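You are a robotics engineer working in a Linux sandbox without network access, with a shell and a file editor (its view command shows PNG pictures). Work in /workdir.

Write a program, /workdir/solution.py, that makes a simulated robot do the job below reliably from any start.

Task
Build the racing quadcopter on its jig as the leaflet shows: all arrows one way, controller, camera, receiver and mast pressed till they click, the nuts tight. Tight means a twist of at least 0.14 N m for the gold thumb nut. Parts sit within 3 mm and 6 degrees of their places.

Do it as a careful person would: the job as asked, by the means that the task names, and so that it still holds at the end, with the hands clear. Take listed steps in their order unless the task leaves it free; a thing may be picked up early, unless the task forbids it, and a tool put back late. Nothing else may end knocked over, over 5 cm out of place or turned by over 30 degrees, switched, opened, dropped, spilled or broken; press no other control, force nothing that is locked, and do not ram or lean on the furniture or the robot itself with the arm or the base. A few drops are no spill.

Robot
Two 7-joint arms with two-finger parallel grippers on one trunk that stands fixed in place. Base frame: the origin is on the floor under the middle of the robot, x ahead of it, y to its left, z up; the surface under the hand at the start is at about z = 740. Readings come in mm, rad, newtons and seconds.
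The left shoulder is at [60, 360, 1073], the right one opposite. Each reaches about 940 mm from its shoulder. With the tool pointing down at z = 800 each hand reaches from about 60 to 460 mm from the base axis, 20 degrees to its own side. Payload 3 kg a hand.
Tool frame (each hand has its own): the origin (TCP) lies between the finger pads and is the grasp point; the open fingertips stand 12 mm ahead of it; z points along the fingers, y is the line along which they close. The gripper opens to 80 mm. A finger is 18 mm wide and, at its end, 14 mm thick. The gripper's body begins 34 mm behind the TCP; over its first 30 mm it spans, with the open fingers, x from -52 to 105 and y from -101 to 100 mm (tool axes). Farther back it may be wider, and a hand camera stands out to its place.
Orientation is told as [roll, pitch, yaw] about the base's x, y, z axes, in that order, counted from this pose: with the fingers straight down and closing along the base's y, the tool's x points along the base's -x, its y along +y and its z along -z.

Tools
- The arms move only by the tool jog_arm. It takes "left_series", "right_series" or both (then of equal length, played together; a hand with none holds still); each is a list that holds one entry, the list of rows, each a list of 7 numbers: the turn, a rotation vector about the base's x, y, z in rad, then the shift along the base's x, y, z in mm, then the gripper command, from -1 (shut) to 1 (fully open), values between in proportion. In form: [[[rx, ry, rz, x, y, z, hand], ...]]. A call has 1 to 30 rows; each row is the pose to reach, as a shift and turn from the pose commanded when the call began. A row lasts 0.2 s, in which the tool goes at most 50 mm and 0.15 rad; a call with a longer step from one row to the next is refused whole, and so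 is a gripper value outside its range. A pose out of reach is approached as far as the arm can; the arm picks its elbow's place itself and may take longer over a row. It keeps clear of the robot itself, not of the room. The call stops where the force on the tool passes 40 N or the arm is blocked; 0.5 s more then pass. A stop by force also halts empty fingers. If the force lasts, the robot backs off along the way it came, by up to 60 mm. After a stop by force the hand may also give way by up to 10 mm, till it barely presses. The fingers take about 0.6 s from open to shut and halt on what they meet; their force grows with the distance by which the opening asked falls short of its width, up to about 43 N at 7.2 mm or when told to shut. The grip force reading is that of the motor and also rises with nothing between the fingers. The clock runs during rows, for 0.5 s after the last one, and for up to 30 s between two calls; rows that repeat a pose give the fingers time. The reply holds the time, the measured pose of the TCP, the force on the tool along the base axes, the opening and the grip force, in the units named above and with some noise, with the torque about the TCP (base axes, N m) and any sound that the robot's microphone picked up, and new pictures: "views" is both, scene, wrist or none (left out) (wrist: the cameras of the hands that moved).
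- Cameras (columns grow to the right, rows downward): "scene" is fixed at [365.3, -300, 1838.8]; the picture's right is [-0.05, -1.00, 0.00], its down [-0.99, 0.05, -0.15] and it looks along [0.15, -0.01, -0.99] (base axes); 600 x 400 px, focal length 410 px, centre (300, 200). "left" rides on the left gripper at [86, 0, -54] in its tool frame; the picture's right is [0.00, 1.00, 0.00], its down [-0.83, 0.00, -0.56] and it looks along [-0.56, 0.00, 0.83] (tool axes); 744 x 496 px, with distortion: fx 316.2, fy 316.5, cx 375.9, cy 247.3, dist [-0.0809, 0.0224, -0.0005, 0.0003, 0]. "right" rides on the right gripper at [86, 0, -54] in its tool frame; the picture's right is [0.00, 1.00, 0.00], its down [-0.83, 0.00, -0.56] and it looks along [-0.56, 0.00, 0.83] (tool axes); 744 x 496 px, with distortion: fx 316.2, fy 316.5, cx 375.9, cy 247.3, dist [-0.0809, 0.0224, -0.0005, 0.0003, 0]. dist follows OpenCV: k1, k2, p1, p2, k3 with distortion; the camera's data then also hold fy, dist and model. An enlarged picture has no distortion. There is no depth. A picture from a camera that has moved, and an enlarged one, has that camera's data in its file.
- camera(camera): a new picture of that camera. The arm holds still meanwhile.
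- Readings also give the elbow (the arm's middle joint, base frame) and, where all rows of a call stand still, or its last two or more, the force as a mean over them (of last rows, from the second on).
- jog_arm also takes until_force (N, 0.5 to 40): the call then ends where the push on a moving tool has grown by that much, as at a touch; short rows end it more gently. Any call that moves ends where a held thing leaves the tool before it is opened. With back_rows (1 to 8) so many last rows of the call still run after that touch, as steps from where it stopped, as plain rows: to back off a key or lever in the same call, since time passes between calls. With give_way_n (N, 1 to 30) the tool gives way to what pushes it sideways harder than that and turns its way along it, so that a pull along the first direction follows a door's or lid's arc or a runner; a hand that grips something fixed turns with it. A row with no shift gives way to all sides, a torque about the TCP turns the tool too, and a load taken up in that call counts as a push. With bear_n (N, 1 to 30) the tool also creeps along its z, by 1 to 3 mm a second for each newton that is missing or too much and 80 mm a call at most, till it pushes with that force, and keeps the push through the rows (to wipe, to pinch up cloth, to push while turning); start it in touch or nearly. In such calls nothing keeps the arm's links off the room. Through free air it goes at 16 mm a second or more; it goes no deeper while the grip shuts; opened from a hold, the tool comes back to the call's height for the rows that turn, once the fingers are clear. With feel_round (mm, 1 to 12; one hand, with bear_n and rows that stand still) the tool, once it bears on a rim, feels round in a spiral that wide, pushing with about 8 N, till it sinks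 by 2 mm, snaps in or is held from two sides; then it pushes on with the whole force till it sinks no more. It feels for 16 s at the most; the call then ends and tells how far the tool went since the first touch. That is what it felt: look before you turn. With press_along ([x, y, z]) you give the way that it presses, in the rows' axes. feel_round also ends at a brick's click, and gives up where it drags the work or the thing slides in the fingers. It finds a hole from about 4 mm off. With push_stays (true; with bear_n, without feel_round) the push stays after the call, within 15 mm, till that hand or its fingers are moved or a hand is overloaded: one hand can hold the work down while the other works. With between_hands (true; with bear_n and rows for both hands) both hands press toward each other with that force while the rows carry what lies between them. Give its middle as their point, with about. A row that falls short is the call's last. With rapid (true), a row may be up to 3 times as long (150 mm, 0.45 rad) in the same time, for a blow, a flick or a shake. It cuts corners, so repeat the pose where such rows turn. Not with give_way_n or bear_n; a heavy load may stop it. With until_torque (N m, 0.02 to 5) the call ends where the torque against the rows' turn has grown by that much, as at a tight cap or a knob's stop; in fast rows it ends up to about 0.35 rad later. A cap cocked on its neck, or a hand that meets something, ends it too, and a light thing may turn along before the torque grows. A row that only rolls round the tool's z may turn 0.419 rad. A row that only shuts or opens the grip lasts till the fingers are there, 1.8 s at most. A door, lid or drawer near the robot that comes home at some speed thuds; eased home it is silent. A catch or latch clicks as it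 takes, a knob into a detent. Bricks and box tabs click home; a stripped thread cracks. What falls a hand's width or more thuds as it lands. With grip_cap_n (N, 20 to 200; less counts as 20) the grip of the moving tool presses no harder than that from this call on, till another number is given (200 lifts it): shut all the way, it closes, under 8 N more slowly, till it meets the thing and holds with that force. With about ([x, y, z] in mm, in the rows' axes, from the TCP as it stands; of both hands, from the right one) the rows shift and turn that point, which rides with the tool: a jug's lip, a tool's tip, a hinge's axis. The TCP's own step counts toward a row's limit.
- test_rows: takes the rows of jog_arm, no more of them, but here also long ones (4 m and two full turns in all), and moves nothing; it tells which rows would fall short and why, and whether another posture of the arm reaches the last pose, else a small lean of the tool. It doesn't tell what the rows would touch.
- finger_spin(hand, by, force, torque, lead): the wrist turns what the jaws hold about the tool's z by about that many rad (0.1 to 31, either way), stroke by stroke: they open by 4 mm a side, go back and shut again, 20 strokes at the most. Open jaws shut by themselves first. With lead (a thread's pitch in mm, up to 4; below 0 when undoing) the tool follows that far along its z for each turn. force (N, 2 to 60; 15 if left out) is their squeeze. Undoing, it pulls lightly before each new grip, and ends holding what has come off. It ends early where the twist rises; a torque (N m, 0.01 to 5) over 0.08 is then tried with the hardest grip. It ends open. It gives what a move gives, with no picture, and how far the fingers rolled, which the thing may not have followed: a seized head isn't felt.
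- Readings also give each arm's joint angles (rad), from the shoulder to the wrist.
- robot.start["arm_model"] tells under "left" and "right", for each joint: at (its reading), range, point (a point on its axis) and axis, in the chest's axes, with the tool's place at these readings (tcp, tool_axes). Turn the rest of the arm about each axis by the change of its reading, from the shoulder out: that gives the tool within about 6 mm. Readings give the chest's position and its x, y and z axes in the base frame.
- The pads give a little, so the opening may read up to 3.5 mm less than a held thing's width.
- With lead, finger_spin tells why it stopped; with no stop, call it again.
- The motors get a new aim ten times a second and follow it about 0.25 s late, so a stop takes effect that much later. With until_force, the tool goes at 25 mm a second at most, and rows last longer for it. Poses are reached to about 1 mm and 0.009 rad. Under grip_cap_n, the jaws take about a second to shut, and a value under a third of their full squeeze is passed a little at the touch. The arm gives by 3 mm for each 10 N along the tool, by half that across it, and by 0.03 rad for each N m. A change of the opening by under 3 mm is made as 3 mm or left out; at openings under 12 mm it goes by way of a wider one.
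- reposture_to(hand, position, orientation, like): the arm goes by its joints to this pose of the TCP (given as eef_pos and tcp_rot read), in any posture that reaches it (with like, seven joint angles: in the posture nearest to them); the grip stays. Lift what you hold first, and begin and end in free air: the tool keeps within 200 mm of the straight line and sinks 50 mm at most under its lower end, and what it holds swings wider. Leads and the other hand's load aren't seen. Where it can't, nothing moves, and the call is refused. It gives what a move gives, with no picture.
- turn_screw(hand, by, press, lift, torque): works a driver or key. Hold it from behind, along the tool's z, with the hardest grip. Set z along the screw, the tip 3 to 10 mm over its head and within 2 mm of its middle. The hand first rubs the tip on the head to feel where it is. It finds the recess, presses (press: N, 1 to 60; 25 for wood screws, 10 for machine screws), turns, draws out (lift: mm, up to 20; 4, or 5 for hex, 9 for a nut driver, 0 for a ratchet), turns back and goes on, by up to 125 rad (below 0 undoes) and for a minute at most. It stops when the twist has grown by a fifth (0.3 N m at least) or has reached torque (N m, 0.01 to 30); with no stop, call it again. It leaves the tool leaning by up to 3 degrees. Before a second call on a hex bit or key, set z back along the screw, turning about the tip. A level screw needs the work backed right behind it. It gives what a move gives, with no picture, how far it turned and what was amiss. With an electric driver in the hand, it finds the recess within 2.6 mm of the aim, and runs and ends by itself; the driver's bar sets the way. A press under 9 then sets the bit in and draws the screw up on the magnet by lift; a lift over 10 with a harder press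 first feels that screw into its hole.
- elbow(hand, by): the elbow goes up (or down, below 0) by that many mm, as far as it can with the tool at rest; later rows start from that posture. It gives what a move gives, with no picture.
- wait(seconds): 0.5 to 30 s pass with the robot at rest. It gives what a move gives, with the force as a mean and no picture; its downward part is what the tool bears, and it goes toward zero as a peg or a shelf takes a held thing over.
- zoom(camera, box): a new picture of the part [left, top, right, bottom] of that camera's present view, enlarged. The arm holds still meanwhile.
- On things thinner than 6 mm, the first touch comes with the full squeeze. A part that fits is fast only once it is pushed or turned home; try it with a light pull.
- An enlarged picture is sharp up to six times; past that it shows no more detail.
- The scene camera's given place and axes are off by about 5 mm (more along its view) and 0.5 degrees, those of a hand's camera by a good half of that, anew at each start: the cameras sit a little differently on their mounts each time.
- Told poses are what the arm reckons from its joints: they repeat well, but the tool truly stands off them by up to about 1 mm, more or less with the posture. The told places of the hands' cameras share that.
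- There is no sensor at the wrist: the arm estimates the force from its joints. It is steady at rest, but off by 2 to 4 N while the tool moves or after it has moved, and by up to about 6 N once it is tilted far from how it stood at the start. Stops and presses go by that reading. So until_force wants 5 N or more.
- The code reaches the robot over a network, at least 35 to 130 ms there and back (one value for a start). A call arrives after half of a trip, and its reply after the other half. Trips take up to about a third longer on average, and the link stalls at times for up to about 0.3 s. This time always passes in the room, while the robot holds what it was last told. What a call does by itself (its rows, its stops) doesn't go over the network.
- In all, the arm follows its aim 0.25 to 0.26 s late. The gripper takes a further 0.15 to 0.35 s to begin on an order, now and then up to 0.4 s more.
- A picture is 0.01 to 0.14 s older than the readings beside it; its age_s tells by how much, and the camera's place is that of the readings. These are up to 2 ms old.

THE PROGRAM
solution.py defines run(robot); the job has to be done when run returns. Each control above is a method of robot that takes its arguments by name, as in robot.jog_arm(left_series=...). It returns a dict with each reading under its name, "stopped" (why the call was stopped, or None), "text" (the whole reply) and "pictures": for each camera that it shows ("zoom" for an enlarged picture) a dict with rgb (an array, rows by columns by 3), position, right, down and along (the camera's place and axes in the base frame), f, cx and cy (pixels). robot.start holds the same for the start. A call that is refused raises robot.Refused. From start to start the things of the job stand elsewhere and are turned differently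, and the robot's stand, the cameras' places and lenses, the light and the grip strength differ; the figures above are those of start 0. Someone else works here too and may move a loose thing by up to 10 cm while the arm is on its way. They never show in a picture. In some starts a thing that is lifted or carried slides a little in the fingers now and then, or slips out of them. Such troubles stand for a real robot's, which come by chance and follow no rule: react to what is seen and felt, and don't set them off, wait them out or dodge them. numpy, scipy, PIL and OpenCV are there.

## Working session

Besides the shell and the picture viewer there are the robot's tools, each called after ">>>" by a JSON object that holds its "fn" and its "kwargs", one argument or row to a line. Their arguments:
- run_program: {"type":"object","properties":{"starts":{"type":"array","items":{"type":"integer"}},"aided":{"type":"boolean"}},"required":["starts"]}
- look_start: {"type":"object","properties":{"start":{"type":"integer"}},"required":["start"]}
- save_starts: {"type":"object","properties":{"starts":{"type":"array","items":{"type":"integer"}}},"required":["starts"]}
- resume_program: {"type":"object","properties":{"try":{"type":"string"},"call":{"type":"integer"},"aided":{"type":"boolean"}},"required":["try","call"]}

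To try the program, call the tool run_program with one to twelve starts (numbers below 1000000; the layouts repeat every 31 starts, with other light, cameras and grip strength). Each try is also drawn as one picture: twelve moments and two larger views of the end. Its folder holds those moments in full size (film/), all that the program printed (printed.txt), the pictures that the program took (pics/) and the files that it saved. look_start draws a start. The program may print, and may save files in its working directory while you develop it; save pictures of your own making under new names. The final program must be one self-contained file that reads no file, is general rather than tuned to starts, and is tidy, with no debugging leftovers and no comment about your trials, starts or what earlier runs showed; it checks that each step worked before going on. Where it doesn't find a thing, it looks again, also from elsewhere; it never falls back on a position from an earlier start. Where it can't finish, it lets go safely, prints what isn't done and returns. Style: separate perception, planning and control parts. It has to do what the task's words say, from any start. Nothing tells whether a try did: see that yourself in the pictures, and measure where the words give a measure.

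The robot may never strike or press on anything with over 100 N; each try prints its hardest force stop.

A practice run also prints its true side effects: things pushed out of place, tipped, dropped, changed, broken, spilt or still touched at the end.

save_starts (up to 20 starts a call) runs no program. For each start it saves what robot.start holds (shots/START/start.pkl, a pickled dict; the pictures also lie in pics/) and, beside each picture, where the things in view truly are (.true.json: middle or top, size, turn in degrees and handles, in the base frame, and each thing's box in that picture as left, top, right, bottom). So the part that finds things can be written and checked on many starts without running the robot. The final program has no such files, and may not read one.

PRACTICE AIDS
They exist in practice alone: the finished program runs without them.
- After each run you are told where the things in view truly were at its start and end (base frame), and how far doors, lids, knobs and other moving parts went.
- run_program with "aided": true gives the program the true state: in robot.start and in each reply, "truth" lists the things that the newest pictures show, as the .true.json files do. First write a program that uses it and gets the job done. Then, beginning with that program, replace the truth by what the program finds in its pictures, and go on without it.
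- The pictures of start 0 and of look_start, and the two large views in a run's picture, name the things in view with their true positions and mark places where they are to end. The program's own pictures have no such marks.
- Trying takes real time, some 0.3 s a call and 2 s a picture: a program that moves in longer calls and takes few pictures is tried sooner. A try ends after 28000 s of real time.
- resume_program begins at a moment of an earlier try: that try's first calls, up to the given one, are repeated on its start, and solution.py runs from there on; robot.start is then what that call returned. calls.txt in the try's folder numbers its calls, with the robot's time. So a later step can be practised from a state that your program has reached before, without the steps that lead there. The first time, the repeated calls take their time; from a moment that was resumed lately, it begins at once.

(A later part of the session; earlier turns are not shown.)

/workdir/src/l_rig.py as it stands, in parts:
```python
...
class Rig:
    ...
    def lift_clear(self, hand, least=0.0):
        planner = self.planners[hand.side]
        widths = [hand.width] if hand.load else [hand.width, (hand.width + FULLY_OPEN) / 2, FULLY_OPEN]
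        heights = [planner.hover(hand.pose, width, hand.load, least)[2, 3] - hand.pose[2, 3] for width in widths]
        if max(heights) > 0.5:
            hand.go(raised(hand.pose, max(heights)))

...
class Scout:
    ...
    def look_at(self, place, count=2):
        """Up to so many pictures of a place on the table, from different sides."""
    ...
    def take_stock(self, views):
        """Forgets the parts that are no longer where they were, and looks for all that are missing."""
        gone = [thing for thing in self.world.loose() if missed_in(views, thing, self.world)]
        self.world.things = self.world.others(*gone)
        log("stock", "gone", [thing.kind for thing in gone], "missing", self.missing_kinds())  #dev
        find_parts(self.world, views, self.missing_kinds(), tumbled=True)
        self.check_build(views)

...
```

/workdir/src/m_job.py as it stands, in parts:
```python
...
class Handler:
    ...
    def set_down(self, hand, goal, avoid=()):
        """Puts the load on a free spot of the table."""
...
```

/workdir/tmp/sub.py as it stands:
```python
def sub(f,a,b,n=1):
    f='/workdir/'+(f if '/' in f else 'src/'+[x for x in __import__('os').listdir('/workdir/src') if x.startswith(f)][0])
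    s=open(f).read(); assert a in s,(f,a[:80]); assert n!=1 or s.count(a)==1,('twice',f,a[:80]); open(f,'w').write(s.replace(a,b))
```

```bash
cd /workdir/tmp && export OMP_NUM_THREADS=1 && cat > e4.py <<'E'
from sub import sub
sub('m_', '''        self.rig.lift_clear(hand, 10)
        return self.set_down(hand, seat)
''','''        self.rig.lift_clear(hand, 10)
        self.set_down(hand, seat)
        return self.scout.take_stock(self.scout.look_at(home[:3, 3]))
''')
sub('m_', '''        """Brings the load over its pins, lowers it onto them and makes it fast; if that fails, sets it aside."""
''','''        """Brings the load over its pins, lowers it onto them and makes it fast.

        If that fails, the load is set aside and the build is looked over.
        """
''')
E
python3 e4.py; cd ..; time python3 tmp/mock.py 0 3 5 7 12 18 22 27 2>&1 | cut -c1-260
```

```text
== 0
   bottomp:l>-26 nut:r>49!690 powerbo:r~-15 receive:r~49 camera:r>-26 camera:r>-26 sim 658 cpu 12
== 3
   standof:r> orangea:r40 HOE(nut,104,26,684) bottomp:l> orangea:r> whitear:r> receive:r~49 camera:r>-26 standof:l>-15 nut:l>-15 mast:l> sim 771 cpu 20
== 5
   topplat:r> deckpla:r> nut:r>-15 bottomp:l> powerbo:r> receive:r~40 camera:r> camera:r>49 standof:l> standof:r>-26 nut:r>-15 mast:l>-34 sim 794 cpu 18
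== 7
   standof:r> nut:r>-15 whitear:r28 HOE(power board,98,17,682) bottomp:l> whitear:r>28 powerbo:r> control:r>-15 camera:r>49 mast:l>-15!689 sim 727 cpu 20
== 12
   topplat:r> orangea:r>55 whitear:r> camera:r>-26 standof:l>-26 standof:r>-34 mast:l> sim 713 cpu 14
== 18
   standof:r> nut:r>-15 nut:r>-15 bottomp:l> orangea:r>15 deckpla:l> control:r>28!694 camera:r>-26 standof:r>-26 mast:l>15 sim 730 cpu 18
== 22
   standof:r> mast:r>49!705 orangea:r40 HOE(receiver,114,32,687) powerbo:r~49!693 camera:r> camera:r>49 standof:l>!689 standof:l>-15 sim 718 cpu 17
== 27
   deckpla:r> nut:r>-15 nut:r>-26!697 bottomp:r> powerbo:r>40 camera:r>49 camera:r>-26 standof:l> standof:l>-15 standof:r>-26 topplat:r> nut:l> mast:l>-34 sim 812 cpu 23
real	2m21.918s
user	2m18.212s
sys	0m3.598s
```

>>> {"fn": "run_program", "kwargs": {
  "starts": [234,235,236,237,238,239,240,241,242,243,244,245],
  "aided": true
}}

```text
start 234: the program ran to its end; ended at 985 s after 749 calls; force stops 0; side effects: none; picture: runs/038_start234/film.png
truly, at the start (base frame, mm): bottom plate middle [527.0, -118.0, 771.0], turned -128.0 degrees; orange motor arm middle [648.0, -341.0, 757.0], turned -93.0 degrees; orange motor arm middle [472.0, -384.0, 757.0], turned -168.0 degrees; white motor arm middle [693.0, -485.0, 757.0], turned -5.0 degrees; white motor arm middle [747.0, -376.0, 757.0], turned 144.0 degrees; grey deck plate middle [442.0, 115.0, 751.0], turned -105.0 degrees; blue power board middle [865.0, -452.0, 744.0], turned -89.0 degrees; purple standoff middle [609.0, 186.0, 755.0], turned 17.0 degrees; purple standoff middle [354.0, 110.0, 755.0], turned 96.0 degrees; purple standoff middle [342.0, 185.0, 755.0], turned 133.0 degrees; purple standoff middle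 [622.0, 284.0, 755.0], turned -66.0 degrees; top plate middle [715.0, 71.0, 759.0], turned 6.0 degrees; red flight controller middle [545.0, -460.0, 745.0], turned -53.0 degrees; yellow nose camera middle [341.0, -202.0, 749.0], turned -129.0 degrees; green tail receiver middle [520.0, -522.0, 748.0], turned -177.0 degrees; white compass mast middle [875.0, 224.0, 762.0], turned 69.0 degrees
truly, at the end (base frame, mm): bottom plate middle [650.0, -122.0, 784.0], turned -90.0 degrees; orange motor arm middle [706.0, -190.0, 778.0], turned -43.0 degrees; orange motor arm middle [598.0, -194.0, 778.0], turned -132.0 degrees; white motor arm middle [596.0, -48.0, 778.0], turned 135.0 degrees; white motor arm middle [704.0, -48.0, 778.0], turned 45.0 degrees; grey deck plate middle [651.0, -122.0, 777.0], turned -90.0 degrees; blue power board middle [506.0, -362.0, 744.0], turned -116.0 degrees; purple standoff middle [609.0, 186.0, 755.0], turned 17.0 degrees; purple standoff middle [622.0, 284.0, 755.0], turned -66.0 degrees; top plate middle [715.0, 71.0, 759.0], turned 6.0 degrees; red flight controller middle [545.0, -460.0, 745.0], turned -53.0 degrees; yellow nose camera middle [341.0, -202.0, 749.0], turned -129.0 degrees; green tail receiver middle [502.0, -481.0, 748.0], turned 162.0 degrees; white compass mast middle [875.0, 224.0, 762.0], turned 69.0 degrees; gold thumb nut middle [521.0, -246.0, 746.0], turned -160.0 degrees; gold thumb nut middle [792.0, -114.0, 746.0], turned -16.0 degrees
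285 inject orange arm [ 632. -220.  836.]
285 dropped orange arm [ 632. -220.  836.]
343 not there orange arm [ 399. -124.  756.]
463 inject orange arm [620. -95. 836.]
463 dropped orange arm [620. -95. 836.]
554 inject white arm [ 605. -159.  836.]
554 dropped white arm [ 605. -159.  836.]
777 dropped white arm [ 692. -226.  856.]
919 inject deck plate [ 628. -126.  844.]
919 dropped deck plate [ 628. -126.  844.]

start 235: the program ran to its end; ended at 901 s after 694 calls; force stops 0; side effects: none; picture: runs/038_start235/film.png
truly, at the start (base frame, mm): bottom plate middle [798.0, 144.0, 769.0], turned 117.0 degrees; orange motor arm middle [469.0, -285.0, 757.0], turned 111.0 degrees; orange motor arm middle [340.0, -446.0, 757.0], turned 37.0 degrees; white motor arm middle [454.0, -146.0, 757.0], turned -144.0 degrees; white motor arm middle [651.0, -415.0, 757.0], turned 89.0 degrees; grey deck plate middle [511.0, 21.0, 762.0], turned -88.0 degrees; blue power board middle [758.0, -354.0, 744.0], turned 46.0 degrees; purple standoff middle [609.0, 253.0, 755.0], turned -82.0 degrees; purple standoff middle [450.0, 97.0, 755.0], turned -105.0 degrees; purple standoff middle [659.0, -85.0, 761.0], turned -48.0 degrees; purple standoff middle [403.0, 144.0, 755.0], turned 41.0 degrees; top plate middle [650.0, 68.0, 761.0], turned -90.0 degrees; red flight controller middle [876.0, -461.0, 745.0], turned -139.0 degrees; yellow nose camera middle [583.0, -518.0, 749.0], turned 166.0 degrees; green tail receiver middle [729.0, -483.0, 748.0], turned 10.0 degrees; white compass mast middle [692.0, 232.0, 762.0], turned 96.0 degrees
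truly, at the end (base frame, mm): bottom plate middle [650.0, -172.0, 784.0], turned -90.0 degrees; orange motor arm middle [597.0, -242.0, 778.0], turned -134.0 degrees; orange motor arm middle [704.0, -242.0, 778.0], turned -45.0 degrees; white motor arm middle [596.0, -97.0, 778.0], turned 135.0 degrees; white motor arm middle [704.0, -98.0, 778.0], turned 45.0 degrees; grey deck plate middle [650.0, -172.0, 777.0], turned -90.0 degrees; blue power board middle [758.0, -354.0, 744.0], turned 46.0 degrees; purple standoff middle [609.0, 253.0, 755.0], turned -82.0 degrees; purple standoff middle [445.0, -70.0, 755.0], turned -48.0 degrees; top plate middle [650.0, 68.0, 761.0], turned -90.0 degrees; red flight controller middle [876.0, -461.0, 745.0], turned -139.0 degrees; yellow nose camera middle [583.0, -518.0, 749.0], turned 166.0 degrees; green tail receiver middle [729.0, -483.0, 748.0], turned 10.0 degrees; white compass mast middle [692.0, 232.0, 762.0], turned 96.0 degrees; gold thumb nut middle [782.0, -479.0, 746.0], turned -17.0 degrees; gold thumb nut middle [543.0, -376.0, 746.0], turned 98.0 degrees
209 inject orange arm [ 665. -152.  831.]
209 dropped orange arm [ 665. -152.  831.]
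366 inject orange arm [ 623. -105.  832.]
366 dropped orange arm [ 623. -105.  832.]
420 not there orange arm [ 480. -470.  746.]
435 not there orange arm [ 481. -468.  746.]
452 not there orange arm [ 484. -473.  765.]
547 inject white arm [ 605. -244.  873.]
547 dropped white arm [ 605. -244.  873.]
684 inject white arm [ 651. -235.  840.]
684 dropped white arm [ 651. -235.  840.]
853 inject deck plate [ 627. -214.  853.]
853 dropped deck plate [ 627. -214.  853.]

start 236: the program ran to its end; ended at 668 s after 517 calls; force stops 0; side effects: none; picture: runs/038_start236/film.png
truly, at the start (base frame, mm): bottom plate middle [765.0, 60.0, 781.0], turned 101.0 degrees; orange motor arm middle [645.0, -394.0, 757.0], turned -86.0 degrees; orange motor arm middle [468.0, -281.0, 757.0], turned 79.0 degrees; white motor arm middle [558.0, -401.0, 757.0], turned -92.0 degrees; white motor arm middle [718.0, -389.0, 757.0], turned -101.0 degrees; grey deck plate middle [505.0, -109.0, 755.0], turned 143.0 degrees; blue power board middle [660.0, -526.0, 744.0], turned 94.0 degrees; purple standoff middle [700.0, 240.0, 755.0], turned 137.0 degrees; purple standoff middle [445.0, 174.0, 755.0], turned -2.0 degrees; purple standoff middle [687.0, -22.0, 755.0], turned -85.0 degrees; purple standoff middle [798.0, -72.0, 755.0], turned 34.0 degrees; top plate middle [588.0, 61.0, 761.0], turned -65.0 degrees; red flight controller middle [827.0, -530.0, 745.0], turned 52.0 degrees; yellow nose camera middle [852.0, -437.0, 749.0], turned 97.0 degrees; green tail receiver middle [576.0, -514.0, 748.0], turned 7.0 degrees; white compass mast middle [916.0, 181.0, 762.0], turned -112.0 degrees
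truly, at the end (base frame, mm): bottom plate middle [650.0, -172.0, 784.0], turned -90.0 degrees; orange motor arm middle [597.0, -242.0, 778.0], turned -135.0 degrees; orange motor arm middle [704.0, -242.0, 778.0], turned -45.0 degrees; white motor arm middle [596.0, -98.0, 778.0], turned 135.0 degrees; white motor arm middle [704.0, -98.0, 778.0], turned 45.0 degrees; grey deck plate middle [650.0, -172.0, 777.0], turned -90.0 degrees; blue power board middle [660.0, -526.0, 744.0], turned 94.0 degrees; purple standoff middle [700.0, 240.0, 755.0], turned 137.0 degrees; purple standoff middle [445.0, 174.0, 755.0], turned -2.0 degrees; purple standoff middle [687.0, -22.0, 755.0], turned -85.0 degrees; purple standoff middle [798.0, -72.0, 755.0], turned 34.0 degrees; top plate middle [588.0, 61.0, 761.0], turned -65.0 degrees; red flight controller middle [827.0, -530.0, 745.0], turned 52.0 degrees; yellow nose camera middle [852.0, -437.0, 749.0], turned 97.0 degrees; green tail receiver middle [484.0, -409.0, 748.0], turned 31.0 degrees; white compass mast middle [480.0, 6.0, 762.0], turned -112.0 degrees
226 inject orange arm [ 623. -256.  837.]
226 dropped orange arm [ 623. -256.  837.]
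370 inject orange arm [ 687. -145.  837.]
370 dropped orange arm [ 687. -145.  837.]
458 inject white arm [ 618. -210.  837.]
458 dropped white arm [ 618. -210.  837.]
531 inject white arm [ 712. -163.  839.]
531 dropped white arm [ 712. -163.  839.]
598 inject deck plate [ 641. -164.  837.]
598 dropped deck plate [ 641. -164.  837.]

start 237: the program ran to its end; ended at 1747 s after 1120 calls; force stops 0; side effects: rq arm1 on the floor; picture: runs/038_start237/film.png
truly, at the start (base frame, mm): bottom plate middle [860.0, -11.0, 766.0], turned 93.0 degrees; orange motor arm middle [454.0, -269.0, 757.0], turned 98.0 degrees; orange motor arm middle [358.0, -442.0, 757.0], turned 119.0 degrees; white motor arm middle [520.0, -542.0, 757.0], turned -78.0 degrees; white motor arm middle [764.0, -545.0, 757.0], turned 82.0 degrees; grey deck plate middle [514.0, -18.0, 763.0], turned 92.0 degrees; blue power board middle [816.0, -665.0, 744.0], turned 86.0 degrees; purple standoff middle [700.0, 36.0, 755.0], turned 55.0 degrees; purple standoff middle [685.0, -243.0, 761.0], turned -87.0 degrees; purple standoff middle [789.0, 101.0, 755.0], turned 107.0 degrees; top plate middle [680.0, -114.0, 761.0], turned -47.0 degrees; red flight controller middle [582.0, -671.0, 745.0], turned 80.0 degrees; yellow nose camera middle [701.0, -571.0, 749.0], turned 149.0 degrees; green tail receiver middle [446.0, -404.0, 748.0], turned -46.0 degrees; white compass mast middle [750.0, 23.0, 762.0], turned -99.0 degrees; gold thumb nut middle [875.0, -670.0, 746.0], turned 71.0 degrees
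truly, at the end (base frame, mm): bottom plate middle [650.0, -323.0, 784.0], turned -90.0 degrees; orange motor arm middle [705.0, -392.0, 778.0], turned -45.0 degrees; white motor arm middle [520.0, -542.0, 757.0], turned -78.0 degrees; white motor arm middle [764.0, -545.0, 757.0], turned 82.0 degrees; grey deck plate middle [514.0, -18.0, 763.0], turned 92.0 degrees; blue power board middle [709.0, -651.0, 744.0], turned 84.0 degrees; purple standoff middle [700.0, 36.0, 755.0], turned 55.0 degrees; purple standoff middle [347.0, -22.0, 755.0], turned 136.0 degrees; purple standoff middle [459.0, -145.0, 755.0], turned -86.0 degrees; purple standoff middle [789.0, 101.0, 755.0], turned 107.0 degrees; top plate middle [680.0, -114.0, 761.0], turned -47.0 degrees; red flight controller middle [582.0, -671.0, 745.0], turned 80.0 degrees; yellow nose camera middle [701.0, -571.0, 749.0], turned 149.0 degrees; green tail receiver middle [446.0, -404.0, 748.0], turned -46.0 degrees; white compass mast middle [750.0, 23.0, 762.0], turned -99.0 degrees; gold thumb nut middle [875.0, -670.0, 746.0], turned 71.0 degrees
233 not there orange arm [ 414. -589.  757.]
279 travel right no route [ 702. -620.  835.] [ 362. -575.  779.]
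316 not there orange arm [ 414. -589.  757.]
400 not there orange arm [ 414. -589.  757.]
483 not there orange arm [ 414. -589.  757.]
567 not there orange arm [ 414. -589.  757.]
594 dropped orange arm [ 363. -609.  881.]
641 travel right no route [ 701. -620.  836.] [ 362. -574.  779.]
679 not there orange arm [ 414. -589.  757.]
765 not there orange arm [ 414. -589.  757.]
795 dropped orange arm [ 367. -566.  913.]
870 not there orange arm [ 806. -506.  769.]
1050 dropped bottom plate [ 842.  -56. 1043.]
1078 dropped bottom plate [830. -60. 820.]
1206 inject orange arm [ 643. -353.  840.]
1206 dropped orange arm [ 643. -353.  840.]
1235 not there orange arm [ 705. -422.  773.]
Stopped: no orange arm is to be seen. Not fitted: orange arm, white arm, white arm, deck plate, power board, controller, receiver, camera, standoff, standoff, standoff, standoff, top plate, nut, nut, nut, nut, mast.

start 238: the program ran to its end; ended at 811 s after 634 calls; force stops 0; side effects: none; picture: runs/038_start238/film.png
truly, at the start (base frame, mm): bottom plate middle [693.0, 16.0, 781.0], turned -89.0 degrees; orange motor arm middle [743.0, -479.0, 757.0], turned -10.0 degrees; orange motor arm middle [500.0, -216.0, 757.0], turned 114.0 degrees; white motor arm middle [731.0, -397.0, 757.0], turned -21.0 degrees; white motor arm middle [464.0, -382.0, 757.0], turned -30.0 degrees; grey deck plate middle [383.0, -36.0, 751.0], turned 19.0 degrees; blue power board middle [914.0, -546.0, 744.0], turned -62.0 degrees; purple standoff middle [784.0, -17.0, 755.0], turned 115.0 degrees; purple standoff middle [696.0, 128.0, 755.0], turned -66.0 degrees; purple standoff middle [641.0, -122.0, 761.0], turned 20.0 degrees; purple standoff middle [386.0, 46.0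, 755.0], turned 102.0 degrees; top plate middle [716.0, -210.0, 752.0], turned 96.0 degrees; red flight controller middle [659.0, -568.0, 745.0], turned -74.0 degrees; yellow nose camera middle [564.0, -486.0, 749.0], turned 71.0 degrees; green tail receiver middle [487.0, -583.0, 748.0], turned -106.0 degrees; white compass mast middle [798.0, 148.0, 762.0], turned 150.0 degrees
truly, at the end (base frame, mm): bottom plate middle [650.0, -222.0, 784.0], turned -90.0 degrees; orange motor arm middle [705.0, -291.0, 778.0], turned -44.0 degrees; orange motor arm middle [596.0, -292.0, 778.0], turned -135.0 degrees; white motor arm middle [704.0, -147.0, 778.0], turned 45.0 degrees; white motor arm middle [596.0, -147.0, 778.0], turned 135.0 degrees; grey deck plate middle [650.0, -222.0, 777.0], turned -90.0 degrees; blue power board middle [840.0, -521.0, 744.0], turned -80.0 degrees; purple standoff middle [784.0, -17.0, 755.0], turned 115.0 degrees; purple standoff middle [696.0, 128.0, 755.0], turned -66.0 degrees; purple standoff middle [434.0, -110.0, 755.0], turned 21.0 degrees; purple standoff middle [386.0, 46.0, 755.0], turned 102.0 degrees; top plate middle [409.0, 195.0, 746.0], turned 96.0 degrees; red flight controller middle [659.0, -568.0, 745.0], turned -74.0 degrees; yellow nose camera middle [564.0, -486.0, 749.0], turned 71.0 degrees; green tail receiver middle [487.0, -583.0, 748.0], turned -106.0 degrees; white compass mast middle [798.0, 148.0, 762.0], turned 150.0 degrees
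240 inject orange arm [ 699. -256.  831.]
240 dropped orange arm [ 699. -256.  831.]
272 dropped orange arm [ 709. -291.  798.]
412 inject orange arm [ 620. -145.  848.]
412 dropped orange arm [ 620. -145.  848.]
506 dropped orange arm [ 510. -190.  833.]
568 inject white arm [ 678. -320.  833.]
568 dropped white arm [ 678. -320.  833.]
634 dropped white arm [ 497. -202.  835.]
678 not there white arm [ 465. -430.  756.]
704 inject white arm [ 558. -268.  815.]
704 dropped white arm [ 558. -268.  815.]
763 inject deck plate [ 723. -233.  838.]
763 dropped deck plate [ 723. -233.  838.]

start 239: the program ran to its end; ended at 898 s after 708 calls; force stops 0; side effects: none; picture: runs/038_start239/film.png
truly, at the start (base frame, mm): bottom plate middle [768.0, -43.0, 781.0], turned -94.0 degrees; orange motor arm middle [691.0, -517.0, 757.0], turned -83.0 degrees; orange motor arm middle [489.0, -187.0, 757.0], turned 59.0 degrees; white motor arm middle [635.0, -500.0, 757.0], turned -90.0 degrees; white motor arm middle [770.0, -501.0, 757.0], turned -103.0 degrees; grey deck plate middle [550.0, -25.0, 762.0], turned 34.0 degrees; blue power board middle [897.0, -565.0, 744.0], turned -120.0 degrees; purple standoff middle [656.0, -337.0, 761.0], turned -50.0 degrees; purple standoff middle [819.0, 63.0, 755.0], turned 5.0 degrees; purple standoff middle [688.0, 117.0, 761.0], turned 129.0 degrees; purple standoff middle [774.0, 71.0, 755.0], turned 52.0 degrees; top plate middle [673.0, -36.0, 761.0], turned -94.0 degrees; red flight controller middle [427.0, -623.0, 745.0], turned 110.0 degrees; yellow nose camera middle [483.0, -418.0, 749.0], turned -87.0 degrees; green tail receiver middle [877.0, -642.0, 748.0], turned -149.0 degrees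; white compass mast middle [876.0, -9.0, 762.0], turned 5.0 degrees
truly, at the end (base frame, mm): bottom plate middle [700.0, -272.0, 784.0], turned -90.0 degrees; orange motor arm middle [754.0, -342.0, 778.0], turned -46.0 degrees; orange motor arm middle [647.0, -342.0, 778.0], turned -134.0 degrees; white motor arm middle [646.0, -197.0, 778.0], turned 135.0 degrees; white motor arm middle [755.0, -198.0, 778.0], turned 44.0 degrees; grey deck plate middle [700.0, -272.0, 777.0], turned -90.0 degrees; blue power board middle [515.0, -225.0, 744.0], turned 31.0 degrees; purple standoff middle [524.0, -301.0, 755.0], turned -51.0 degrees; purple standoff middle [819.0, 63.0, 755.0], turned 5.0 degrees; purple standoff middle [688.0, 117.0, 761.0], turned 129.0 degrees; purple standoff middle [774.0, 71.0, 755.0], turned 52.0 degrees; top plate middle [673.0, -36.0, 761.0], turned -94.0 degrees; red flight controller middle [427.0, -623.0, 745.0], turned 110.0 degrees; yellow nose camera middle [483.0, -418.0, 749.0], turned -87.0 degrees; green tail receiver middle [747.0, -586.0, 748.0], turned -146.0 degrees; white compass mast middle [435.0, -136.0, 762.0], turned -25.0 degrees
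185 dropped receiver [ 706. -591.  880.]
215 travel right stopped (right hand): the held thing left the tool; the commanded pose is now the measured one [ 624. -192.  813.] [ 517. -218.  766.]
216 dropped power board [ 626. -192.  814.]
227 not there power board [ 645. -205.  751.]
305 inject orange arm [ 670. -266.  838.]
305 dropped orange arm [ 670. -266.  838.]
458 inject orange arm [ 674. -300.  837.]
458 dropped orange arm [ 674. -300.  837.]
546 inject white arm [ 812. -328.  836.]
546 dropped white arm [ 812. -328.  836.]
608 inject white arm [ 633. -198.  840.]
608 dropped white arm [ 633. -198.  840.]
745 inject deck plate [ 774. -229.  837.]
745 dropped deck plate [ 774. -229.  837.]
803 dropped deck plate [ 674. -250.  850.]
856 dropped deck plate [ 696. -269.  835.]

start 240: the program ran to its end; ended at 669 s after 503 calls; force stops 0; side effects: none; picture: runs/038_start240/film.png
truly, at the start (base frame, mm): bottom plate middle [740.0, -10.0, 781.0], turned -101.0 degrees; orange motor arm middle [637.0, -468.0, 757.0], turned -92.0 degrees; orange motor arm middle [472.0, -205.0, 757.0], turned 73.0 degrees; white motor arm middle [576.0, -439.0, 757.0], turned 93.0 degrees; white motor arm middle [747.0, -434.0, 757.0], turned 75.0 degrees; grey deck plate middle [432.0, 7.0, 751.0], turned -2.0 degrees; blue power board middle [713.0, -571.0, 744.0], turned -169.0 degrees; purple standoff middle [472.0, 92.0, 755.0], turned -118.0 degrees; purple standoff middle [888.0, 74.0, 755.0], turned 168.0 degrees; purple standoff middle [760.0, 192.0, 755.0], turned -102.0 degrees; purple standoff middle [750.0, 146.0, 755.0], turned 13.0 degrees; top plate middle [646.0, 7.0, 761.0], turned -101.0 degrees; red flight controller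 middle [490.0, -325.0, 745.0], turned 128.0 degrees; yellow nose camera middle [918.0, -471.0, 749.0], turned 30.0 degrees; green tail receiver middle [324.0, -475.0, 748.0], turned -96.0 degrees; white compass mast middle [834.0, 156.0, 762.0], turned 98.0 degrees
truly, at the end (base frame, mm): bottom plate middle [650.0, -222.0, 784.0], turned -90.0 degrees; orange motor arm middle [596.0, -292.0, 778.0], turned -135.0 degrees; orange motor arm middle [704.0, -292.0, 778.0], turned -45.0 degrees; white motor arm middle [598.0, -146.0, 778.0], turned 132.0 degrees; white motor arm middle [704.0, -147.0, 778.0], turned 45.0 degrees; grey deck plate middle [650.0, -223.0, 777.0], turned -90.0 degrees; blue power board middle [713.0, -571.0, 744.0], turned -169.0 degrees; purple standoff middle [472.0, 92.0, 755.0], turned -118.0 degrees; purple standoff middle [474.0, -83.0, 755.0], turned 175.0 degrees; purple standoff middle [760.0, 192.0, 755.0], turned -102.0 degrees; purple standoff middle [750.0, 146.0, 755.0], turned 13.0 degrees; top plate middle [646.0, 7.0, 761.0], turned -101.0 degrees; red flight controller middle [490.0, -325.0, 745.0], turned 128.0 degrees; yellow nose camera middle [813.0, -475.0, 749.0], turned 22.0 degrees; green tail receiver middle [324.0, -475.0, 748.0], turned -96.0 degrees; white compass mast middle [834.0, 156.0, 762.0], turned 98.0 degrees
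244 inject orange arm [ 711. -269.  836.]
244 dropped orange arm [ 711. -269.  836.]
314 inject orange arm [ 716. -236.  840.]
314 dropped orange arm [ 716. -236.  840.]
488 inject white arm [ 631. -240.  836.]
488 dropped white arm [ 631. -240.  836.]
553 inject white arm [ 610. -144.  836.]
553 dropped white arm [ 610. -144.  836.]
624 inject deck plate [ 648. -203.  854.]
624 dropped deck plate [ 648. -203.  854.]

start 241: the program ran to its end; ended at 811 s after 620 calls; force stops 0; side effects: none; picture: runs/038_start241/film.png
truly, at the start (base frame, mm): bottom plate middle [864.0, 155.0, 769.0], turned 180.0 degrees; orange motor arm middle [840.0, -187.0, 757.0], turned 97.0 degrees; orange motor arm middle [565.0, -529.0, 757.0], turned 161.0 degrees; white motor arm middle [415.0, -263.0, 757.0], turned 5.0 degrees; white motor arm middle [724.0, -421.0, 757.0], turned -81.0 degrees; grey deck plate middle [605.0, 68.0, 766.0], turned -90.0 degrees; blue power board middle [828.0, -404.0, 744.0], turned -19.0 degrees; purple standoff middle [510.0, 133.0, 755.0], turned -66.0 degrees; purple standoff middle [503.0, -116.0, 755.0], turned 13.0 degrees; purple standoff middle [685.0, 244.0, 755.0], turned 174.0 degrees; purple standoff middle [799.0, -18.0, 755.0], turned 122.0 degrees; top plate middle [707.0, 46.0, 761.0], turned -67.0 degrees; red flight controller middle [464.0, -391.0, 745.0], turned 82.0 degrees; yellow nose camera middle [929.0, -491.0, 749.0], turned 24.0 degrees; green tail receiver middle [788.0, -469.0, 748.0], turned 37.0 degrees; white compass mast middle [872.0, 78.0, 762.0], turned 70.0 degrees
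truly, at the end (base frame, mm): bottom plate middle [700.0, -172.0, 784.0], turned -90.0 degrees; orange motor arm middle [647.0, -242.0, 778.0], turned -134.0 degrees; orange motor arm middle [755.0, -241.0, 778.0], turned -44.0 degrees; white motor arm middle [646.0, -98.0, 778.0], turned 135.0 degrees; white motor arm middle [754.0, -97.0, 778.0], turned 45.0 degrees; grey deck plate middle [700.0, -172.0, 777.0], turned -90.0 degrees; blue power board middle [828.0, -404.0, 744.0], turned -19.0 degrees; purple standoff middle [503.0, -116.0, 755.0], turned 13.0 degrees; purple standoff middle [685.0, 244.0, 755.0], turned 174.0 degrees; purple standoff middle [799.0, -18.0, 755.0], turned 122.0 degrees; top plate middle [707.0, 46.0, 761.0], turned -67.0 degrees; red flight controller middle [464.0, -391.0, 745.0], turned 82.0 degrees; yellow nose camera middle [648.0, -423.0, 749.0], turned -87.0 degrees; green tail receiver middle [788.0, -469.0, 748.0], turned 37.0 degrees; white compass mast middle [872.0, 78.0, 762.0], turned 70.0 degrees; gold thumb nut middle [558.0, -305.0, 746.0], turned 110.0 degrees
216 inject orange arm [ 748. -184.  840.]
216 dropped orange arm [ 748. -184.  840.]
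389 inject orange arm [ 708. -134.  848.]
389 dropped orange arm [ 708. -134.  848.]
523 inject white arm [ 638. -207.  802.]
523 dropped white arm [ 638. -207.  802.]
591 inject white arm [ 659. -220.  855.]
591 dropped white arm [ 659. -220.  855.]
727 inject deck plate [ 645. -154.  842.]
727 dropped deck plate [ 645. -154.  842.]

start 242: the program ran to its end; ended at 778 s after 589 calls; force stops 0; side effects: none; picture: runs/038_start242/film.png
truly, at the start (base frame, mm): bottom plate middle [846.0, 238.0, 766.0], turned 82.0 degrees; orange motor arm middle [450.0, -192.0, 757.0], turned 148.0 degrees; orange motor arm middle [442.0, -330.0, 757.0], turned 14.0 degrees; white motor arm middle [734.0, -398.0, 757.0], turned -178.0 degrees; white motor arm middle [904.0, -450.0, 757.0], turned -142.0 degrees; grey deck plate middle [755.0, 95.0, 766.0], turned -89.0 degrees; blue power board middle [639.0, -319.0, 744.0], turned -139.0 degrees; purple standoff middle [482.0, 269.0, 755.0], turned 180.0 degrees; purple standoff middle [448.0, 161.0, 755.0], turned -108.0 degrees; purple standoff middle [622.0, -143.0, 761.0], turned -88.0 degrees; purple standoff middle [684.0, -163.0, 761.0], turned 58.0 degrees; top plate middle [563.0, 178.0, 761.0], turned -113.0 degrees; red flight controller middle [619.0, -403.0, 745.0], turned 111.0 degrees; yellow nose camera middle [549.0, -318.0, 749.0], turned -137.0 degrees; green tail receiver middle [559.0, -505.0, 748.0], turned -37.0 degrees; white compass mast middle [753.0, 252.0, 762.0], turned 91.0 degrees
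truly, at the end (base frame, mm): bottom plate middle [650.0, -122.0, 784.0], turned -90.0 degrees; orange motor arm middle [596.0, -192.0, 778.0], turned -135.0 degrees; orange motor arm middle [704.0, -192.0, 778.0], turned -45.0 degrees; white motor arm middle [704.0, -48.0, 778.0], turned 45.0 degrees; white motor arm middle [596.0, -47.0, 778.0], turned 135.0 degrees; grey deck plate middle [650.0, -122.0, 777.0], turned -90.0 degrees; blue power board middle [639.0, -319.0, 744.0], turned -139.0 degrees; purple standoff middle [476.0, 6.0, 755.0], turned -89.0 degrees; purple standoff middle [403.0, -16.0, 755.0], turned 61.0 degrees; top plate middle [563.0, 178.0, 761.0], turned -113.0 degrees; red flight controller middle [619.0, -403.0, 745.0], turned 111.0 degrees; yellow nose camera middle [549.0, -318.0, 749.0], turned -137.0 degrees; green tail receiver middle [434.0, -93.0, 748.0], turned -55.0 degrees; white compass mast middle [753.0, 252.0, 762.0], turned 91.0 degrees; gold thumb nut middle [637.0, -484.0, 746.0], turned -154.0 degrees; gold thumb nut middle [536.0, -404.0, 746.0], turned 152.0 degrees
264 inject orange arm [666. -88. 855.]
264 dropped orange arm [666. -88. 855.]
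401 inject orange arm [651. -61. 848.]
401 dropped orange arm [651. -61. 848.]
464 inject white arm [723. -62. 840.]
464 dropped white arm [723. -62. 840.]
609 inject white arm [711. -91. 837.]
609 dropped white arm [711. -91. 837.]
702 dropped deck plate [394.  82. 786.]
729 dropped deck plate [440. -20. 901.]

start 243: the program ran to its end; ended at 709 s after 540 calls; force stops 0; side effects: none; picture: runs/038_start243/film.png
truly, at the start (base frame, mm): bottom plate middle [848.0, 252.0, 766.0], turned -98.0 degrees; orange motor arm middle [626.0, -339.0, 757.0], turned -101.0 degrees; orange motor arm middle [404.0, -291.0, 757.0], turned -24.0 degrees; white motor arm middle [450.0, -152.0, 757.0], turned 152.0 degrees; white motor arm middle [783.0, -194.0, 757.0], turned 95.0 degrees; grey deck plate middle [514.0, 16.0, 759.0], turned -139.0 degrees; blue power board middle [823.0, -427.0, 744.0], turned -156.0 degrees; purple standoff middle [375.0, 198.0, 755.0], turned -28.0 degrees; purple standoff middle [759.0, 245.0, 755.0], turned -56.0 degrees; purple standoff middle [518.0, 223.0, 761.0], turned -161.0 degrees; purple standoff middle [764.0, 16.0, 755.0], turned -119.0 degrees; top plate middle [659.0, 113.0, 761.0], turned -92.0 degrees; red flight controller middle [476.0, -401.0, 745.0], turned 123.0 degrees; yellow nose camera middle [671.0, -501.0, 749.0], turned 46.0 degrees; green tail receiver middle [723.0, -303.0, 748.0], turned 29.0 degrees; white compass mast middle [685.0, 281.0, 762.0], turned 34.0 degrees
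truly, at the end (base frame, mm): bottom plate middle [650.0, -122.0, 784.0], turned -90.0 degrees; orange motor arm middle [705.0, -191.0, 778.0], turned -45.0 degrees; orange motor arm middle [596.0, -192.0, 778.0], turned -135.0 degrees; white motor arm middle [704.0, -47.0, 778.0], turned 45.0 degrees; white motor arm middle [596.0, -47.0, 778.0], turned 135.0 degrees; grey deck plate middle [650.0, -122.0, 777.0], turned -90.0 degrees; blue power board middle [823.0, -427.0, 744.0], turned -156.0 degrees; purple standoff middle [375.0, 198.0, 755.0], turned -28.0 degrees; purple standoff middle [759.0, 245.0, 755.0], turned -56.0 degrees; purple standoff middle [764.0, 16.0, 755.0], turned -119.0 degrees; top plate middle [659.0, 113.0, 761.0], turned -92.0 degrees; red flight controller middle [476.0, -401.0, 745.0], turned 123.0 degrees; yellow nose camera middle [671.0, -501.0, 749.0], turned 46.0 degrees; green tail receiver middle [723.0, -303.0, 748.0], turned 29.0 degrees; white compass mast middle [685.0, 281.0, 762.0], turned 34.0 degrees; gold thumb nut middle [795.0, -350.0, 746.0], turned -104.0 degrees
134 inject orange arm [ 593. -149.  848.]
134 dropped orange arm [ 593. -149.  848.]
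230 inject orange arm [ 626. -127.  872.]
230 dropped orange arm [ 626. -127.  872.]
396 inject white arm [674. -95. 848.]
396 dropped white arm [674. -95. 848.]
531 inject white arm [ 673. -146.  838.]
531 dropped white arm [ 673. -146.  838.]
549 not there white arm [ 695. -168.  772.]
665 inject deck plate [ 718. -137.  837.]
665 dropped deck plate [ 718. -137.  837.]

start 244: the program ran to its end; ended at 681 s after 543 calls; force stops 0; side effects: none; picture: runs/038_start244/film.png
truly, at the start (base frame, mm): bottom plate middle [624.0, 41.0, 779.0], turned -171.0 degrees; orange motor arm middle [426.0, -328.0, 757.0], turned -41.0 degrees; orange motor arm middle [449.0, -440.0, 757.0], turned 13.0 degrees; white motor arm middle [604.0, -442.0, 757.0], turned -174.0 degrees; white motor arm middle [737.0, -432.0, 757.0], turned -110.0 degrees; grey deck plate middle [488.0, -147.0, 755.0], turned 26.0 degrees; blue power board middle [868.0, -535.0, 744.0], turned 33.0 degrees; purple standoff middle [788.0, 202.0, 755.0], turned 3.0 degrees; purple standoff middle [499.0, -43.0, 755.0], turned 145.0 degrees; purple standoff middle [642.0, 234.0, 755.0], turned -163.0 degrees; purple standoff middle [839.0, 193.0, 755.0], turned 112.0 degrees; top plate middle [471.0, 80.0, 746.0], turned 93.0 degrees; red flight controller middle [579.0, -346.0, 745.0], turned 169.0 degrees; yellow nose camera middle [466.0, -543.0, 749.0], turned -122.0 degrees; green tail receiver middle [587.0, -502.0, 748.0], turned 123.0 degrees; white compass mast middle [856.0, 81.0, 762.0], turned -79.0 degrees
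truly, at the end (base frame, mm): bottom plate middle [650.0, -172.0, 784.0], turned -90.0 degrees; orange motor arm middle [704.0, -241.0, 778.0], turned -45.0 degrees; orange motor arm middle [596.0, -241.0, 778.0], turned -135.0 degrees; white motor arm middle [704.0, -97.0, 778.0], turned 45.0 degrees; white motor arm middle [598.0, -96.0, 778.0], turned 133.0 degrees; grey deck plate middle [651.0, -172.0, 777.0], turned -90.0 degrees; blue power board middle [868.0, -535.0, 744.0], turned 33.0 degrees; purple standoff middle [788.0, 202.0, 755.0], turned 3.0 degrees; purple standoff middle [499.0, -43.0, 755.0], turned 145.0 degrees; purple standoff middle [642.0, 234.0, 755.0], turned -163.0 degrees; purple standoff middle [839.0, 193.0, 755.0], turned 112.0 degrees; top plate middle [471.0, 80.0, 746.0], turned 93.0 degrees; red flight controller middle [579.0, -346.0, 745.0], turned 169.0 degrees; yellow nose camera middle [466.0, -543.0, 749.0], turned -122.0 degrees; green tail receiver middle [587.0, -502.0, 748.0], turned 123.0 degrees; white compass mast middle [856.0, 81.0, 762.0], turned -79.0 degrees
207 inject orange arm [ 662. -211.  833.]
207 dropped orange arm [ 662. -211.  833.]
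281 inject orange arm [ 646. -171.  850.]
281 dropped orange arm [ 646. -171.  850.]
372 inject white arm [ 694. -114.  850.]
372 dropped white arm [ 694. -114.  850.]
477 dropped white arm [ 406. -356.  925.]
504 inject white arm [ 747. -224.  865.]
504 dropped white arm [ 747. -224.  865.]
565 dropped deck plate [ 579. -152.  889.]
612 dropped deck plate [ 541. -130.  824.]

start 245: the program ran to its end; ended at 864 s after 632 calls; force stops 1, the hardest at 40 N; side effects: none; picture: runs/038_start245/film.png
truly, at the start (base frame, mm): bottom plate middle [745.0, 118.0, 781.0], turned -90.0 degrees; orange motor arm middle [645.0, -350.0, 757.0], turned -90.0 degrees; orange motor arm middle [474.0, -167.0, 757.0], turned -32.0 degrees; white motor arm middle [589.0, -374.0, 757.0], turned -94.0 degrees; white motor arm middle [733.0, -345.0, 757.0], turned -90.0 degrees; grey deck plate middle [504.0, 239.0, 761.0], turned -144.0 degrees; blue power board middle [845.0, -473.0, 744.0], turned 167.0 degrees; purple standoff middle [469.0, -97.0, 755.0], turned 5.0 degrees; purple standoff middle [404.0, 57.0, 755.0], turned -35.0 degrees; purple standoff middle [716.0, -103.0, 761.0], turned -101.0 degrees; purple standoff middle [778.0, -82.0, 755.0], turned -100.0 degrees; top plate middle [650.0, 118.0, 761.0], turned -90.0 degrees; red flight controller middle [396.0, -275.0, 745.0], turned -24.0 degrees; yellow nose camera middle [392.0, -476.0, 749.0], turned -161.0 degrees; green tail receiver middle [486.0, -398.0, 748.0], turned -145.0 degrees; white compass mast middle [847.0, 221.0, 762.0], turned -177.0 degrees
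truly, at the end (base frame, mm): bottom plate middle [650.0, -122.0, 784.0], turned -90.0 degrees; orange motor arm middle [596.0, -192.0, 778.0], turned -135.0 degrees; orange motor arm middle [704.0, -192.0, 778.0], turned -45.0 degrees; white motor arm middle [704.0, -47.0, 778.0], turned 45.0 degrees; white motor arm middle [596.0, -47.0, 778.0], turned 135.0 degrees; grey deck plate middle [651.0, -122.0, 777.0], turned -90.0 degrees; blue power board middle [845.0, -473.0, 744.0], turned 167.0 degrees; purple standoff middle [469.0, -97.0, 755.0], turned 5.0 degrees; purple standoff middle [404.0, 57.0, 755.0], turned -35.0 degrees; purple standoff middle [475.0, -35.0, 755.0], turned -91.0 degrees; purple standoff middle [778.0, -82.0, 755.0], turned -100.0 degrees; top plate middle [650.0, 118.0, 761.0], turned -90.0 degrees; red flight controller middle [396.0, -275.0, 745.0], turned -24.0 degrees; yellow nose camera middle [392.0, -476.0, 749.0], turned -161.0 degrees; green tail receiver middle [486.0, -398.0, 748.0], turned -145.0 degrees; white compass mast middle [847.0, 221.0, 762.0], turned -177.0 degrees
271 inject orange arm [ 619. -114.  847.]
271 dropped orange arm [ 619. -114.  847.]
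367 inject orange arm [605. -56. 839.]
367 dropped orange arm [605. -56. 839.]
447 inject white arm [ 702. -108.  837.]
447 dropped white arm [ 702. -108.  837.]
595 inject white arm [672. -62. 847.]
595 dropped white arm [672. -62. 847.]
794 inject deck plate [ 652. -135.  838.]
794 dropped deck plate [ 652. -135.  838.]
```

```bash
cd /workdir && grep -v -E "^   view|  close|  build" runs/038_start237/log.txt | sed -n 22,150p | cut -c1-190
```

```text
  33.8 found nut [ 670. -177.  746.] 0.85 0
  33.8 found nut [ 875. -669.  745.] 0.8 0
  33.8 missing Counter() [('jig', array([ 649., -319.,  752.])), ('leaflet', array([911., 390., 873.])), ('leaflet', array([ 899., -378.,  873.])), ('rack', array([649., -84., 747.])), ('peg
  33.8 tidy standoff [ 685. -243.  761.]
  60.1 inspect standoff 0.93 [ 1.01 -0.27 -0.22 -0.1  -0.28  1.09]
  61.8 take standoff right relay [ 0  0 24] 0.0 [ 685.49 -243.03  776.61] 0 0 555
  66.6 gripped 11.2 12
  69.5   held standoff 0.97 [-0.09 -0.37 -0.13  0.72 -0.14  0.02] 0.97 [ 0.04 -0.38 -0.26  0.79 -0.26  0.18]
  72.5   held standoff 0.93 [ 0.07 -0.03 -0.08  0.09 -0.12  0.03] 0.93 [ 0.14 -0.04 -0.15  0.1  -0.18  0.2 ]
  72.5 set down standoff [ 459.41 -144.22  739.53] 0 0
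  78.6 tidy power board [ 816. -664.  744.]
  78.6 blocked power board [ 816. -664.  744.] ['power board']
  86.7 found power board [ 816. -665.  744.] 0.77 0
  86.7 review power board False False
  86.7 tidy power board [ 816. -665.  744.]
  86.7 blocked power board [ 816. -665.  744.] ['power board']
  86.7   stroke blockers []
  96.0 inspect orange arm 0.86 [ 0.27 -0.16  0.14 -0.    0.01 -0.03]
  97.8 take orange arm right direct [96  0 17] 3.05 [ 332.93 -396.09  765.61] 40 89 241
 102.7 gripped 26.8 27.8
 104.7   held orange arm 0.87 [ 0.04 -0.07  0.05 -0.06  0.12 -0.04] 0.87 [ 0.03 -0.08  0.07 -0.07  0.23 -0.04]
 112.1   held orange arm 0.92 [-0.06 -0.02  0.05  0.1  -0.02  0.12] 0.92 [-0.07 -0.03  0.06  0.17 -0.01  0.21]
 112.1 stroke power board [ 816. -665.  744.] [-113.   14.    0.] 38 677
 127.8   held orange arm 0.49 [-0.82 -1.16  0.04  0.65 -0.55 -0.16] 0.88 [-6.21 -2.08  2.99  0.54 -4.4  -1.65]
 130.2   held orange arm 0.89 [-0.05  0.01 -0.   -0.01 -0.05 -0.04] 0.89 [-0.05  0.01 -0.01 -0.03 -0.04 -0.06]
 130.2 set down orange arm [ 453.58 -611.88  739.53] 44 119
 136.2 find again power board [ 703. -651.  744.]
 148.4 stock gone [] missing ['power board']
 148.4 found power board [ 709. -651.  744.] 0.83 0
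 148.4 tidy nut [ 875. -669.  745.]
 148.4 blocked nut [ 875. -669.  745.] ['nut']
 151.9 found nut [ 875. -670.  745.] 0.84 0
 151.9 review nut False False
 151.9 tidy nut [ 875. -670.  745.]
 151.9 blocked nut [ 875. -670.  745.] ['nut']
 151.9   stroke blockers []
 161.8 inspect orange arm 0.83 [0.91 0.09 0.01 0.04 0.08 0.02]
 164.2 take orange arm right direct [96  0 17] 2.89 [ 370.72 -563.76  765.76] -34 0 258
 169.7 gripped 26.8 27.8
 171.9   held orange arm 0.55 [-0.46  0.11  0.21 -0.04 -0.03 -0.23] 0.79 [-11.17  51.43  10.55 -18.15   1.25 -26.32]
 180.6   held orange arm 0.45 [ 0.58 -0.01  0.02  0.09  0.24 -0.16] 0.49 [  2.42 -20.18  -3.8    7.13  -0.48   9.75]
 180.6 stroke nut [ 875. -670.  745.] [-107.   41.    0.] 26 681
 198.2   held orange arm 0.41 [ 0.46 -0.02  0.11  0.14  0.29 -0.17] 0.63 [ 5.37  3.47  3.09 -1.57  3.39 -1.14]
 199.6   held orange arm 0.58 [-0.03 -0.01  0.    0.03 -0.   -0.02] 0.6 [-0.55 -0.06 -0.39  0.14 -0.35 -0.14]
 199.6 set down orange arm [ 458.79 -580.36  739.53] -36 7
 205.7 find again nut [ 770. -630.  745.]
 223.1 stock gone [] missing ['nut']
 223.1 found nut [ 875. -670.  745.] 0.86 0
 223.1 tidy nut [ 875. -670.  745.]
 223.1 blocked nut [ 875. -670.  745.] ['nut']
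 223.1   stroke blockers []
 233.3 inspect orange arm 0.23 [ 0.41 -5.41  0.    0.   -0.   -3.85]
 233.3 not there orange arm [ 414. -589.  757.]
 233.3 find again orange arm [ 414. -589.  757.]
 242.5 stock gone [] missing ['orange arm']
 242.5 found orange arm [ 410. -620.  756.] 0.81 0
 242.5 tidy nut [ 875. -670.  745.]
 242.5 blocked nut [ 875. -670.  745.] ['nut']
 242.5   stroke blockers []
 251.3 inspect orange arm 0.84 [0.25 0.18 0.2  0.04 0.06 0.11]
 252.8 take orange arm right direct [96  0 17] 2.89 [ 363.63 -598.27  765.77] -34 5 275
 257.2 gripped 26.8 27.8
 259.3   held orange arm 0.52 [-0.56  0.39  0.34 -0.19  0.07 -0.33] 0.74 [-10.61  54.77  10.12 -19.38   1.33 -27.88]
 269.0   held orange arm 0.74 [-0.11  0.01  0.06 -0.02 -0.01  0.04] 0.76 [-0.8  -6.7   0.77  2.29  0.07  3.29]
 269.0 stroke nut [ 875. -670.  745.] [-110.   31.    0.] 26 682
 278.8 travel right no route [ 702. -620.  835.] [ 362. -575.  779.]
 286.5   held orange arm 0.74 [-0.07  0.02  0.03 -0.06 -0.02  0.02] 0.75 [-0.45  3.34  0.45 -1.2   0.03 -1.51]
 286.5 set down orange arm [ 458.21 -577.84  739.53] -36 11
 292.1 find again nut [ 765. -639.  745.]
 307.5 stock gone [] missing ['nut']
 307.5 found nut [ 875. -670.  745.] 0.82 0
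 307.5 tidy nut [ 875. -670.  745.]
 307.5 blocked nut [ 875. -670.  745.] ['nut']
 307.5   stroke blockers []
 316.2 inspect orange arm 0.25 [-0.17 -0.9  -0.    0.   -0.   -1.21]
 316.2 not there orange arm [ 414. -589.  757.]
 316.2 find again orange arm [ 414. -589.  757.]
 324.4 stock gone [] missing ['orange arm']
 324.4 found orange arm [ 412. -618.  756.] 0.82 0
 324.4 tidy nut [ 875. -670.  745.]
 324.4 blocked nut [ 875. -670.  745.] ['nut']
 324.4   stroke blockers []
 333.0 inspect orange arm 0.83 [ 0.11  0.04  0.19  0.04  0.1  -0.04]
 334.4 take orange arm right direct [96  0 17] 2.89 [ 364.05 -601.13  765.72] -34 10 281
 339.9 gripped 26.8 27.8
 342.0   held orange arm 0.62 [ 0.47  0.42  0.39 -0.22  0.39 -0.07] 0.71 [-10.67  58.16  10.   -20.47   1.34 -29.55]
 351.7   held orange arm 0.57 [ 0.63  0.    0.27 -0.02  0.58  0.09] 0.63 [ 0.7  -6.73 -1.39  2.29 -0.08  3.45]
 351.7 stroke nut [ 875. -670.  745.] [-110.   31.    0.] 26 680
 369.1   held orange arm 0.59 [ 0.63  0.01  0.13 -0.11  0.28  0.17] 0.58 [ 1.69 -3.29  1.71  1.06  1.29  1.72]
 369.1 set down orange arm [ 458.24 -577.96  739.53] -36 8
 375.1 find again nut [ 766. -638.  745.]
 390.5 stock gone [] missing ['nut']
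 390.5 found nut [ 876. -670.  745.] 0.82 0
 390.5 tidy nut [ 876. -670.  745.]
 390.5 blocked nut [ 876. -670.  745.] ['nut']
 390.5   stroke blockers []
 399.6 inspect orange arm 0.24 [-1.09 -9.41  0.    0.   -0.   -4.85]
 399.6 not there orange arm [ 414. -589.  757.]
 399.6 find again orange arm [ 414. -589.  757.]
 407.7 stock gone [] missing ['orange arm']
 407.7 found orange arm [ 409. -623.  757.] 0.81 0
 407.7 tidy nut [ 876. -670.  745.]
 407.7 blocked nut [ 876. -670.  745.] ['nut']
 407.7   stroke blockers []
 415.4 inspect orange arm 0.84 [ 0.02 -0.04 -0.13  0.03  0.08  0.13]
 416.7 take orange arm right direct [96  0 17] 2.89 [ 361.83 -603.37  765.76] -34 7 279
 421.3 gripped 26.8 27.8
 423.2   held orange arm 0.62 [ 1.   -0.37  0.41  0.19  0.88  0.01] 0.73 [-11.1   51.45  11.76 -18.1    1.76 -26.38]
 432.7   held orange arm 0.75 [ 0.4   0.    0.09 -0.01  0.19 -0.03] 0.74 [ 0.4  -3.35  0.14  1.18  0.21  1.59]
 432.7 stroke nut [ 876. -670.  745.] [-107.   41.    0.] 26 680
 450.4   held orange arm 0.75 [-0.12  0.    0.03 -0.02 -0.02  0.07] 0.75 [-0.37 -3.34 -0.09  1.13 -0.17  1.65]
 450.4 set down orange arm [ 459.08 -581.95  739.53] -36 7
 456.2 find again nut [ 769. -630.  745.]
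 474.0 stock gone [] missing ['nut']
 474.0 found nut [ 875. -670.  745.] 0.85 0
 474.0 tidy nut [ 875. -670.  745.]
 474.0 blocked nut [ 875. -670.  745.] ['nut']
 474.0   stroke blockers []
 483.4 inspect orange arm 0.24 [-1.5  -3.03  0.    0.   -0.   -1.71]
 483.4 not there orange arm [ 414. -589.  757.]
 483.4 find again orange arm [ 414. -589.  757.]
 492.6 stock gone [] missing ['orange arm']
 492.6 found orange arm [ 409. -618.  756.] 0.81 0
 492.6 tidy nut [ 875. -670.  745.]
 492.6 blocked nut [ 875. -670.  745.] ['nut']
 492.6   stroke blockers []
 501.0 inspect orange arm 0.82 [ 0.43 -0.05  0.27  0.03  0.07 -0.  ]
 503.2 take orange arm right direct [96  0 17] 2.89 [ 362.33 -597.61  765.9 ] -34 6 275
 508.2 gripped 26.8 27.8
```

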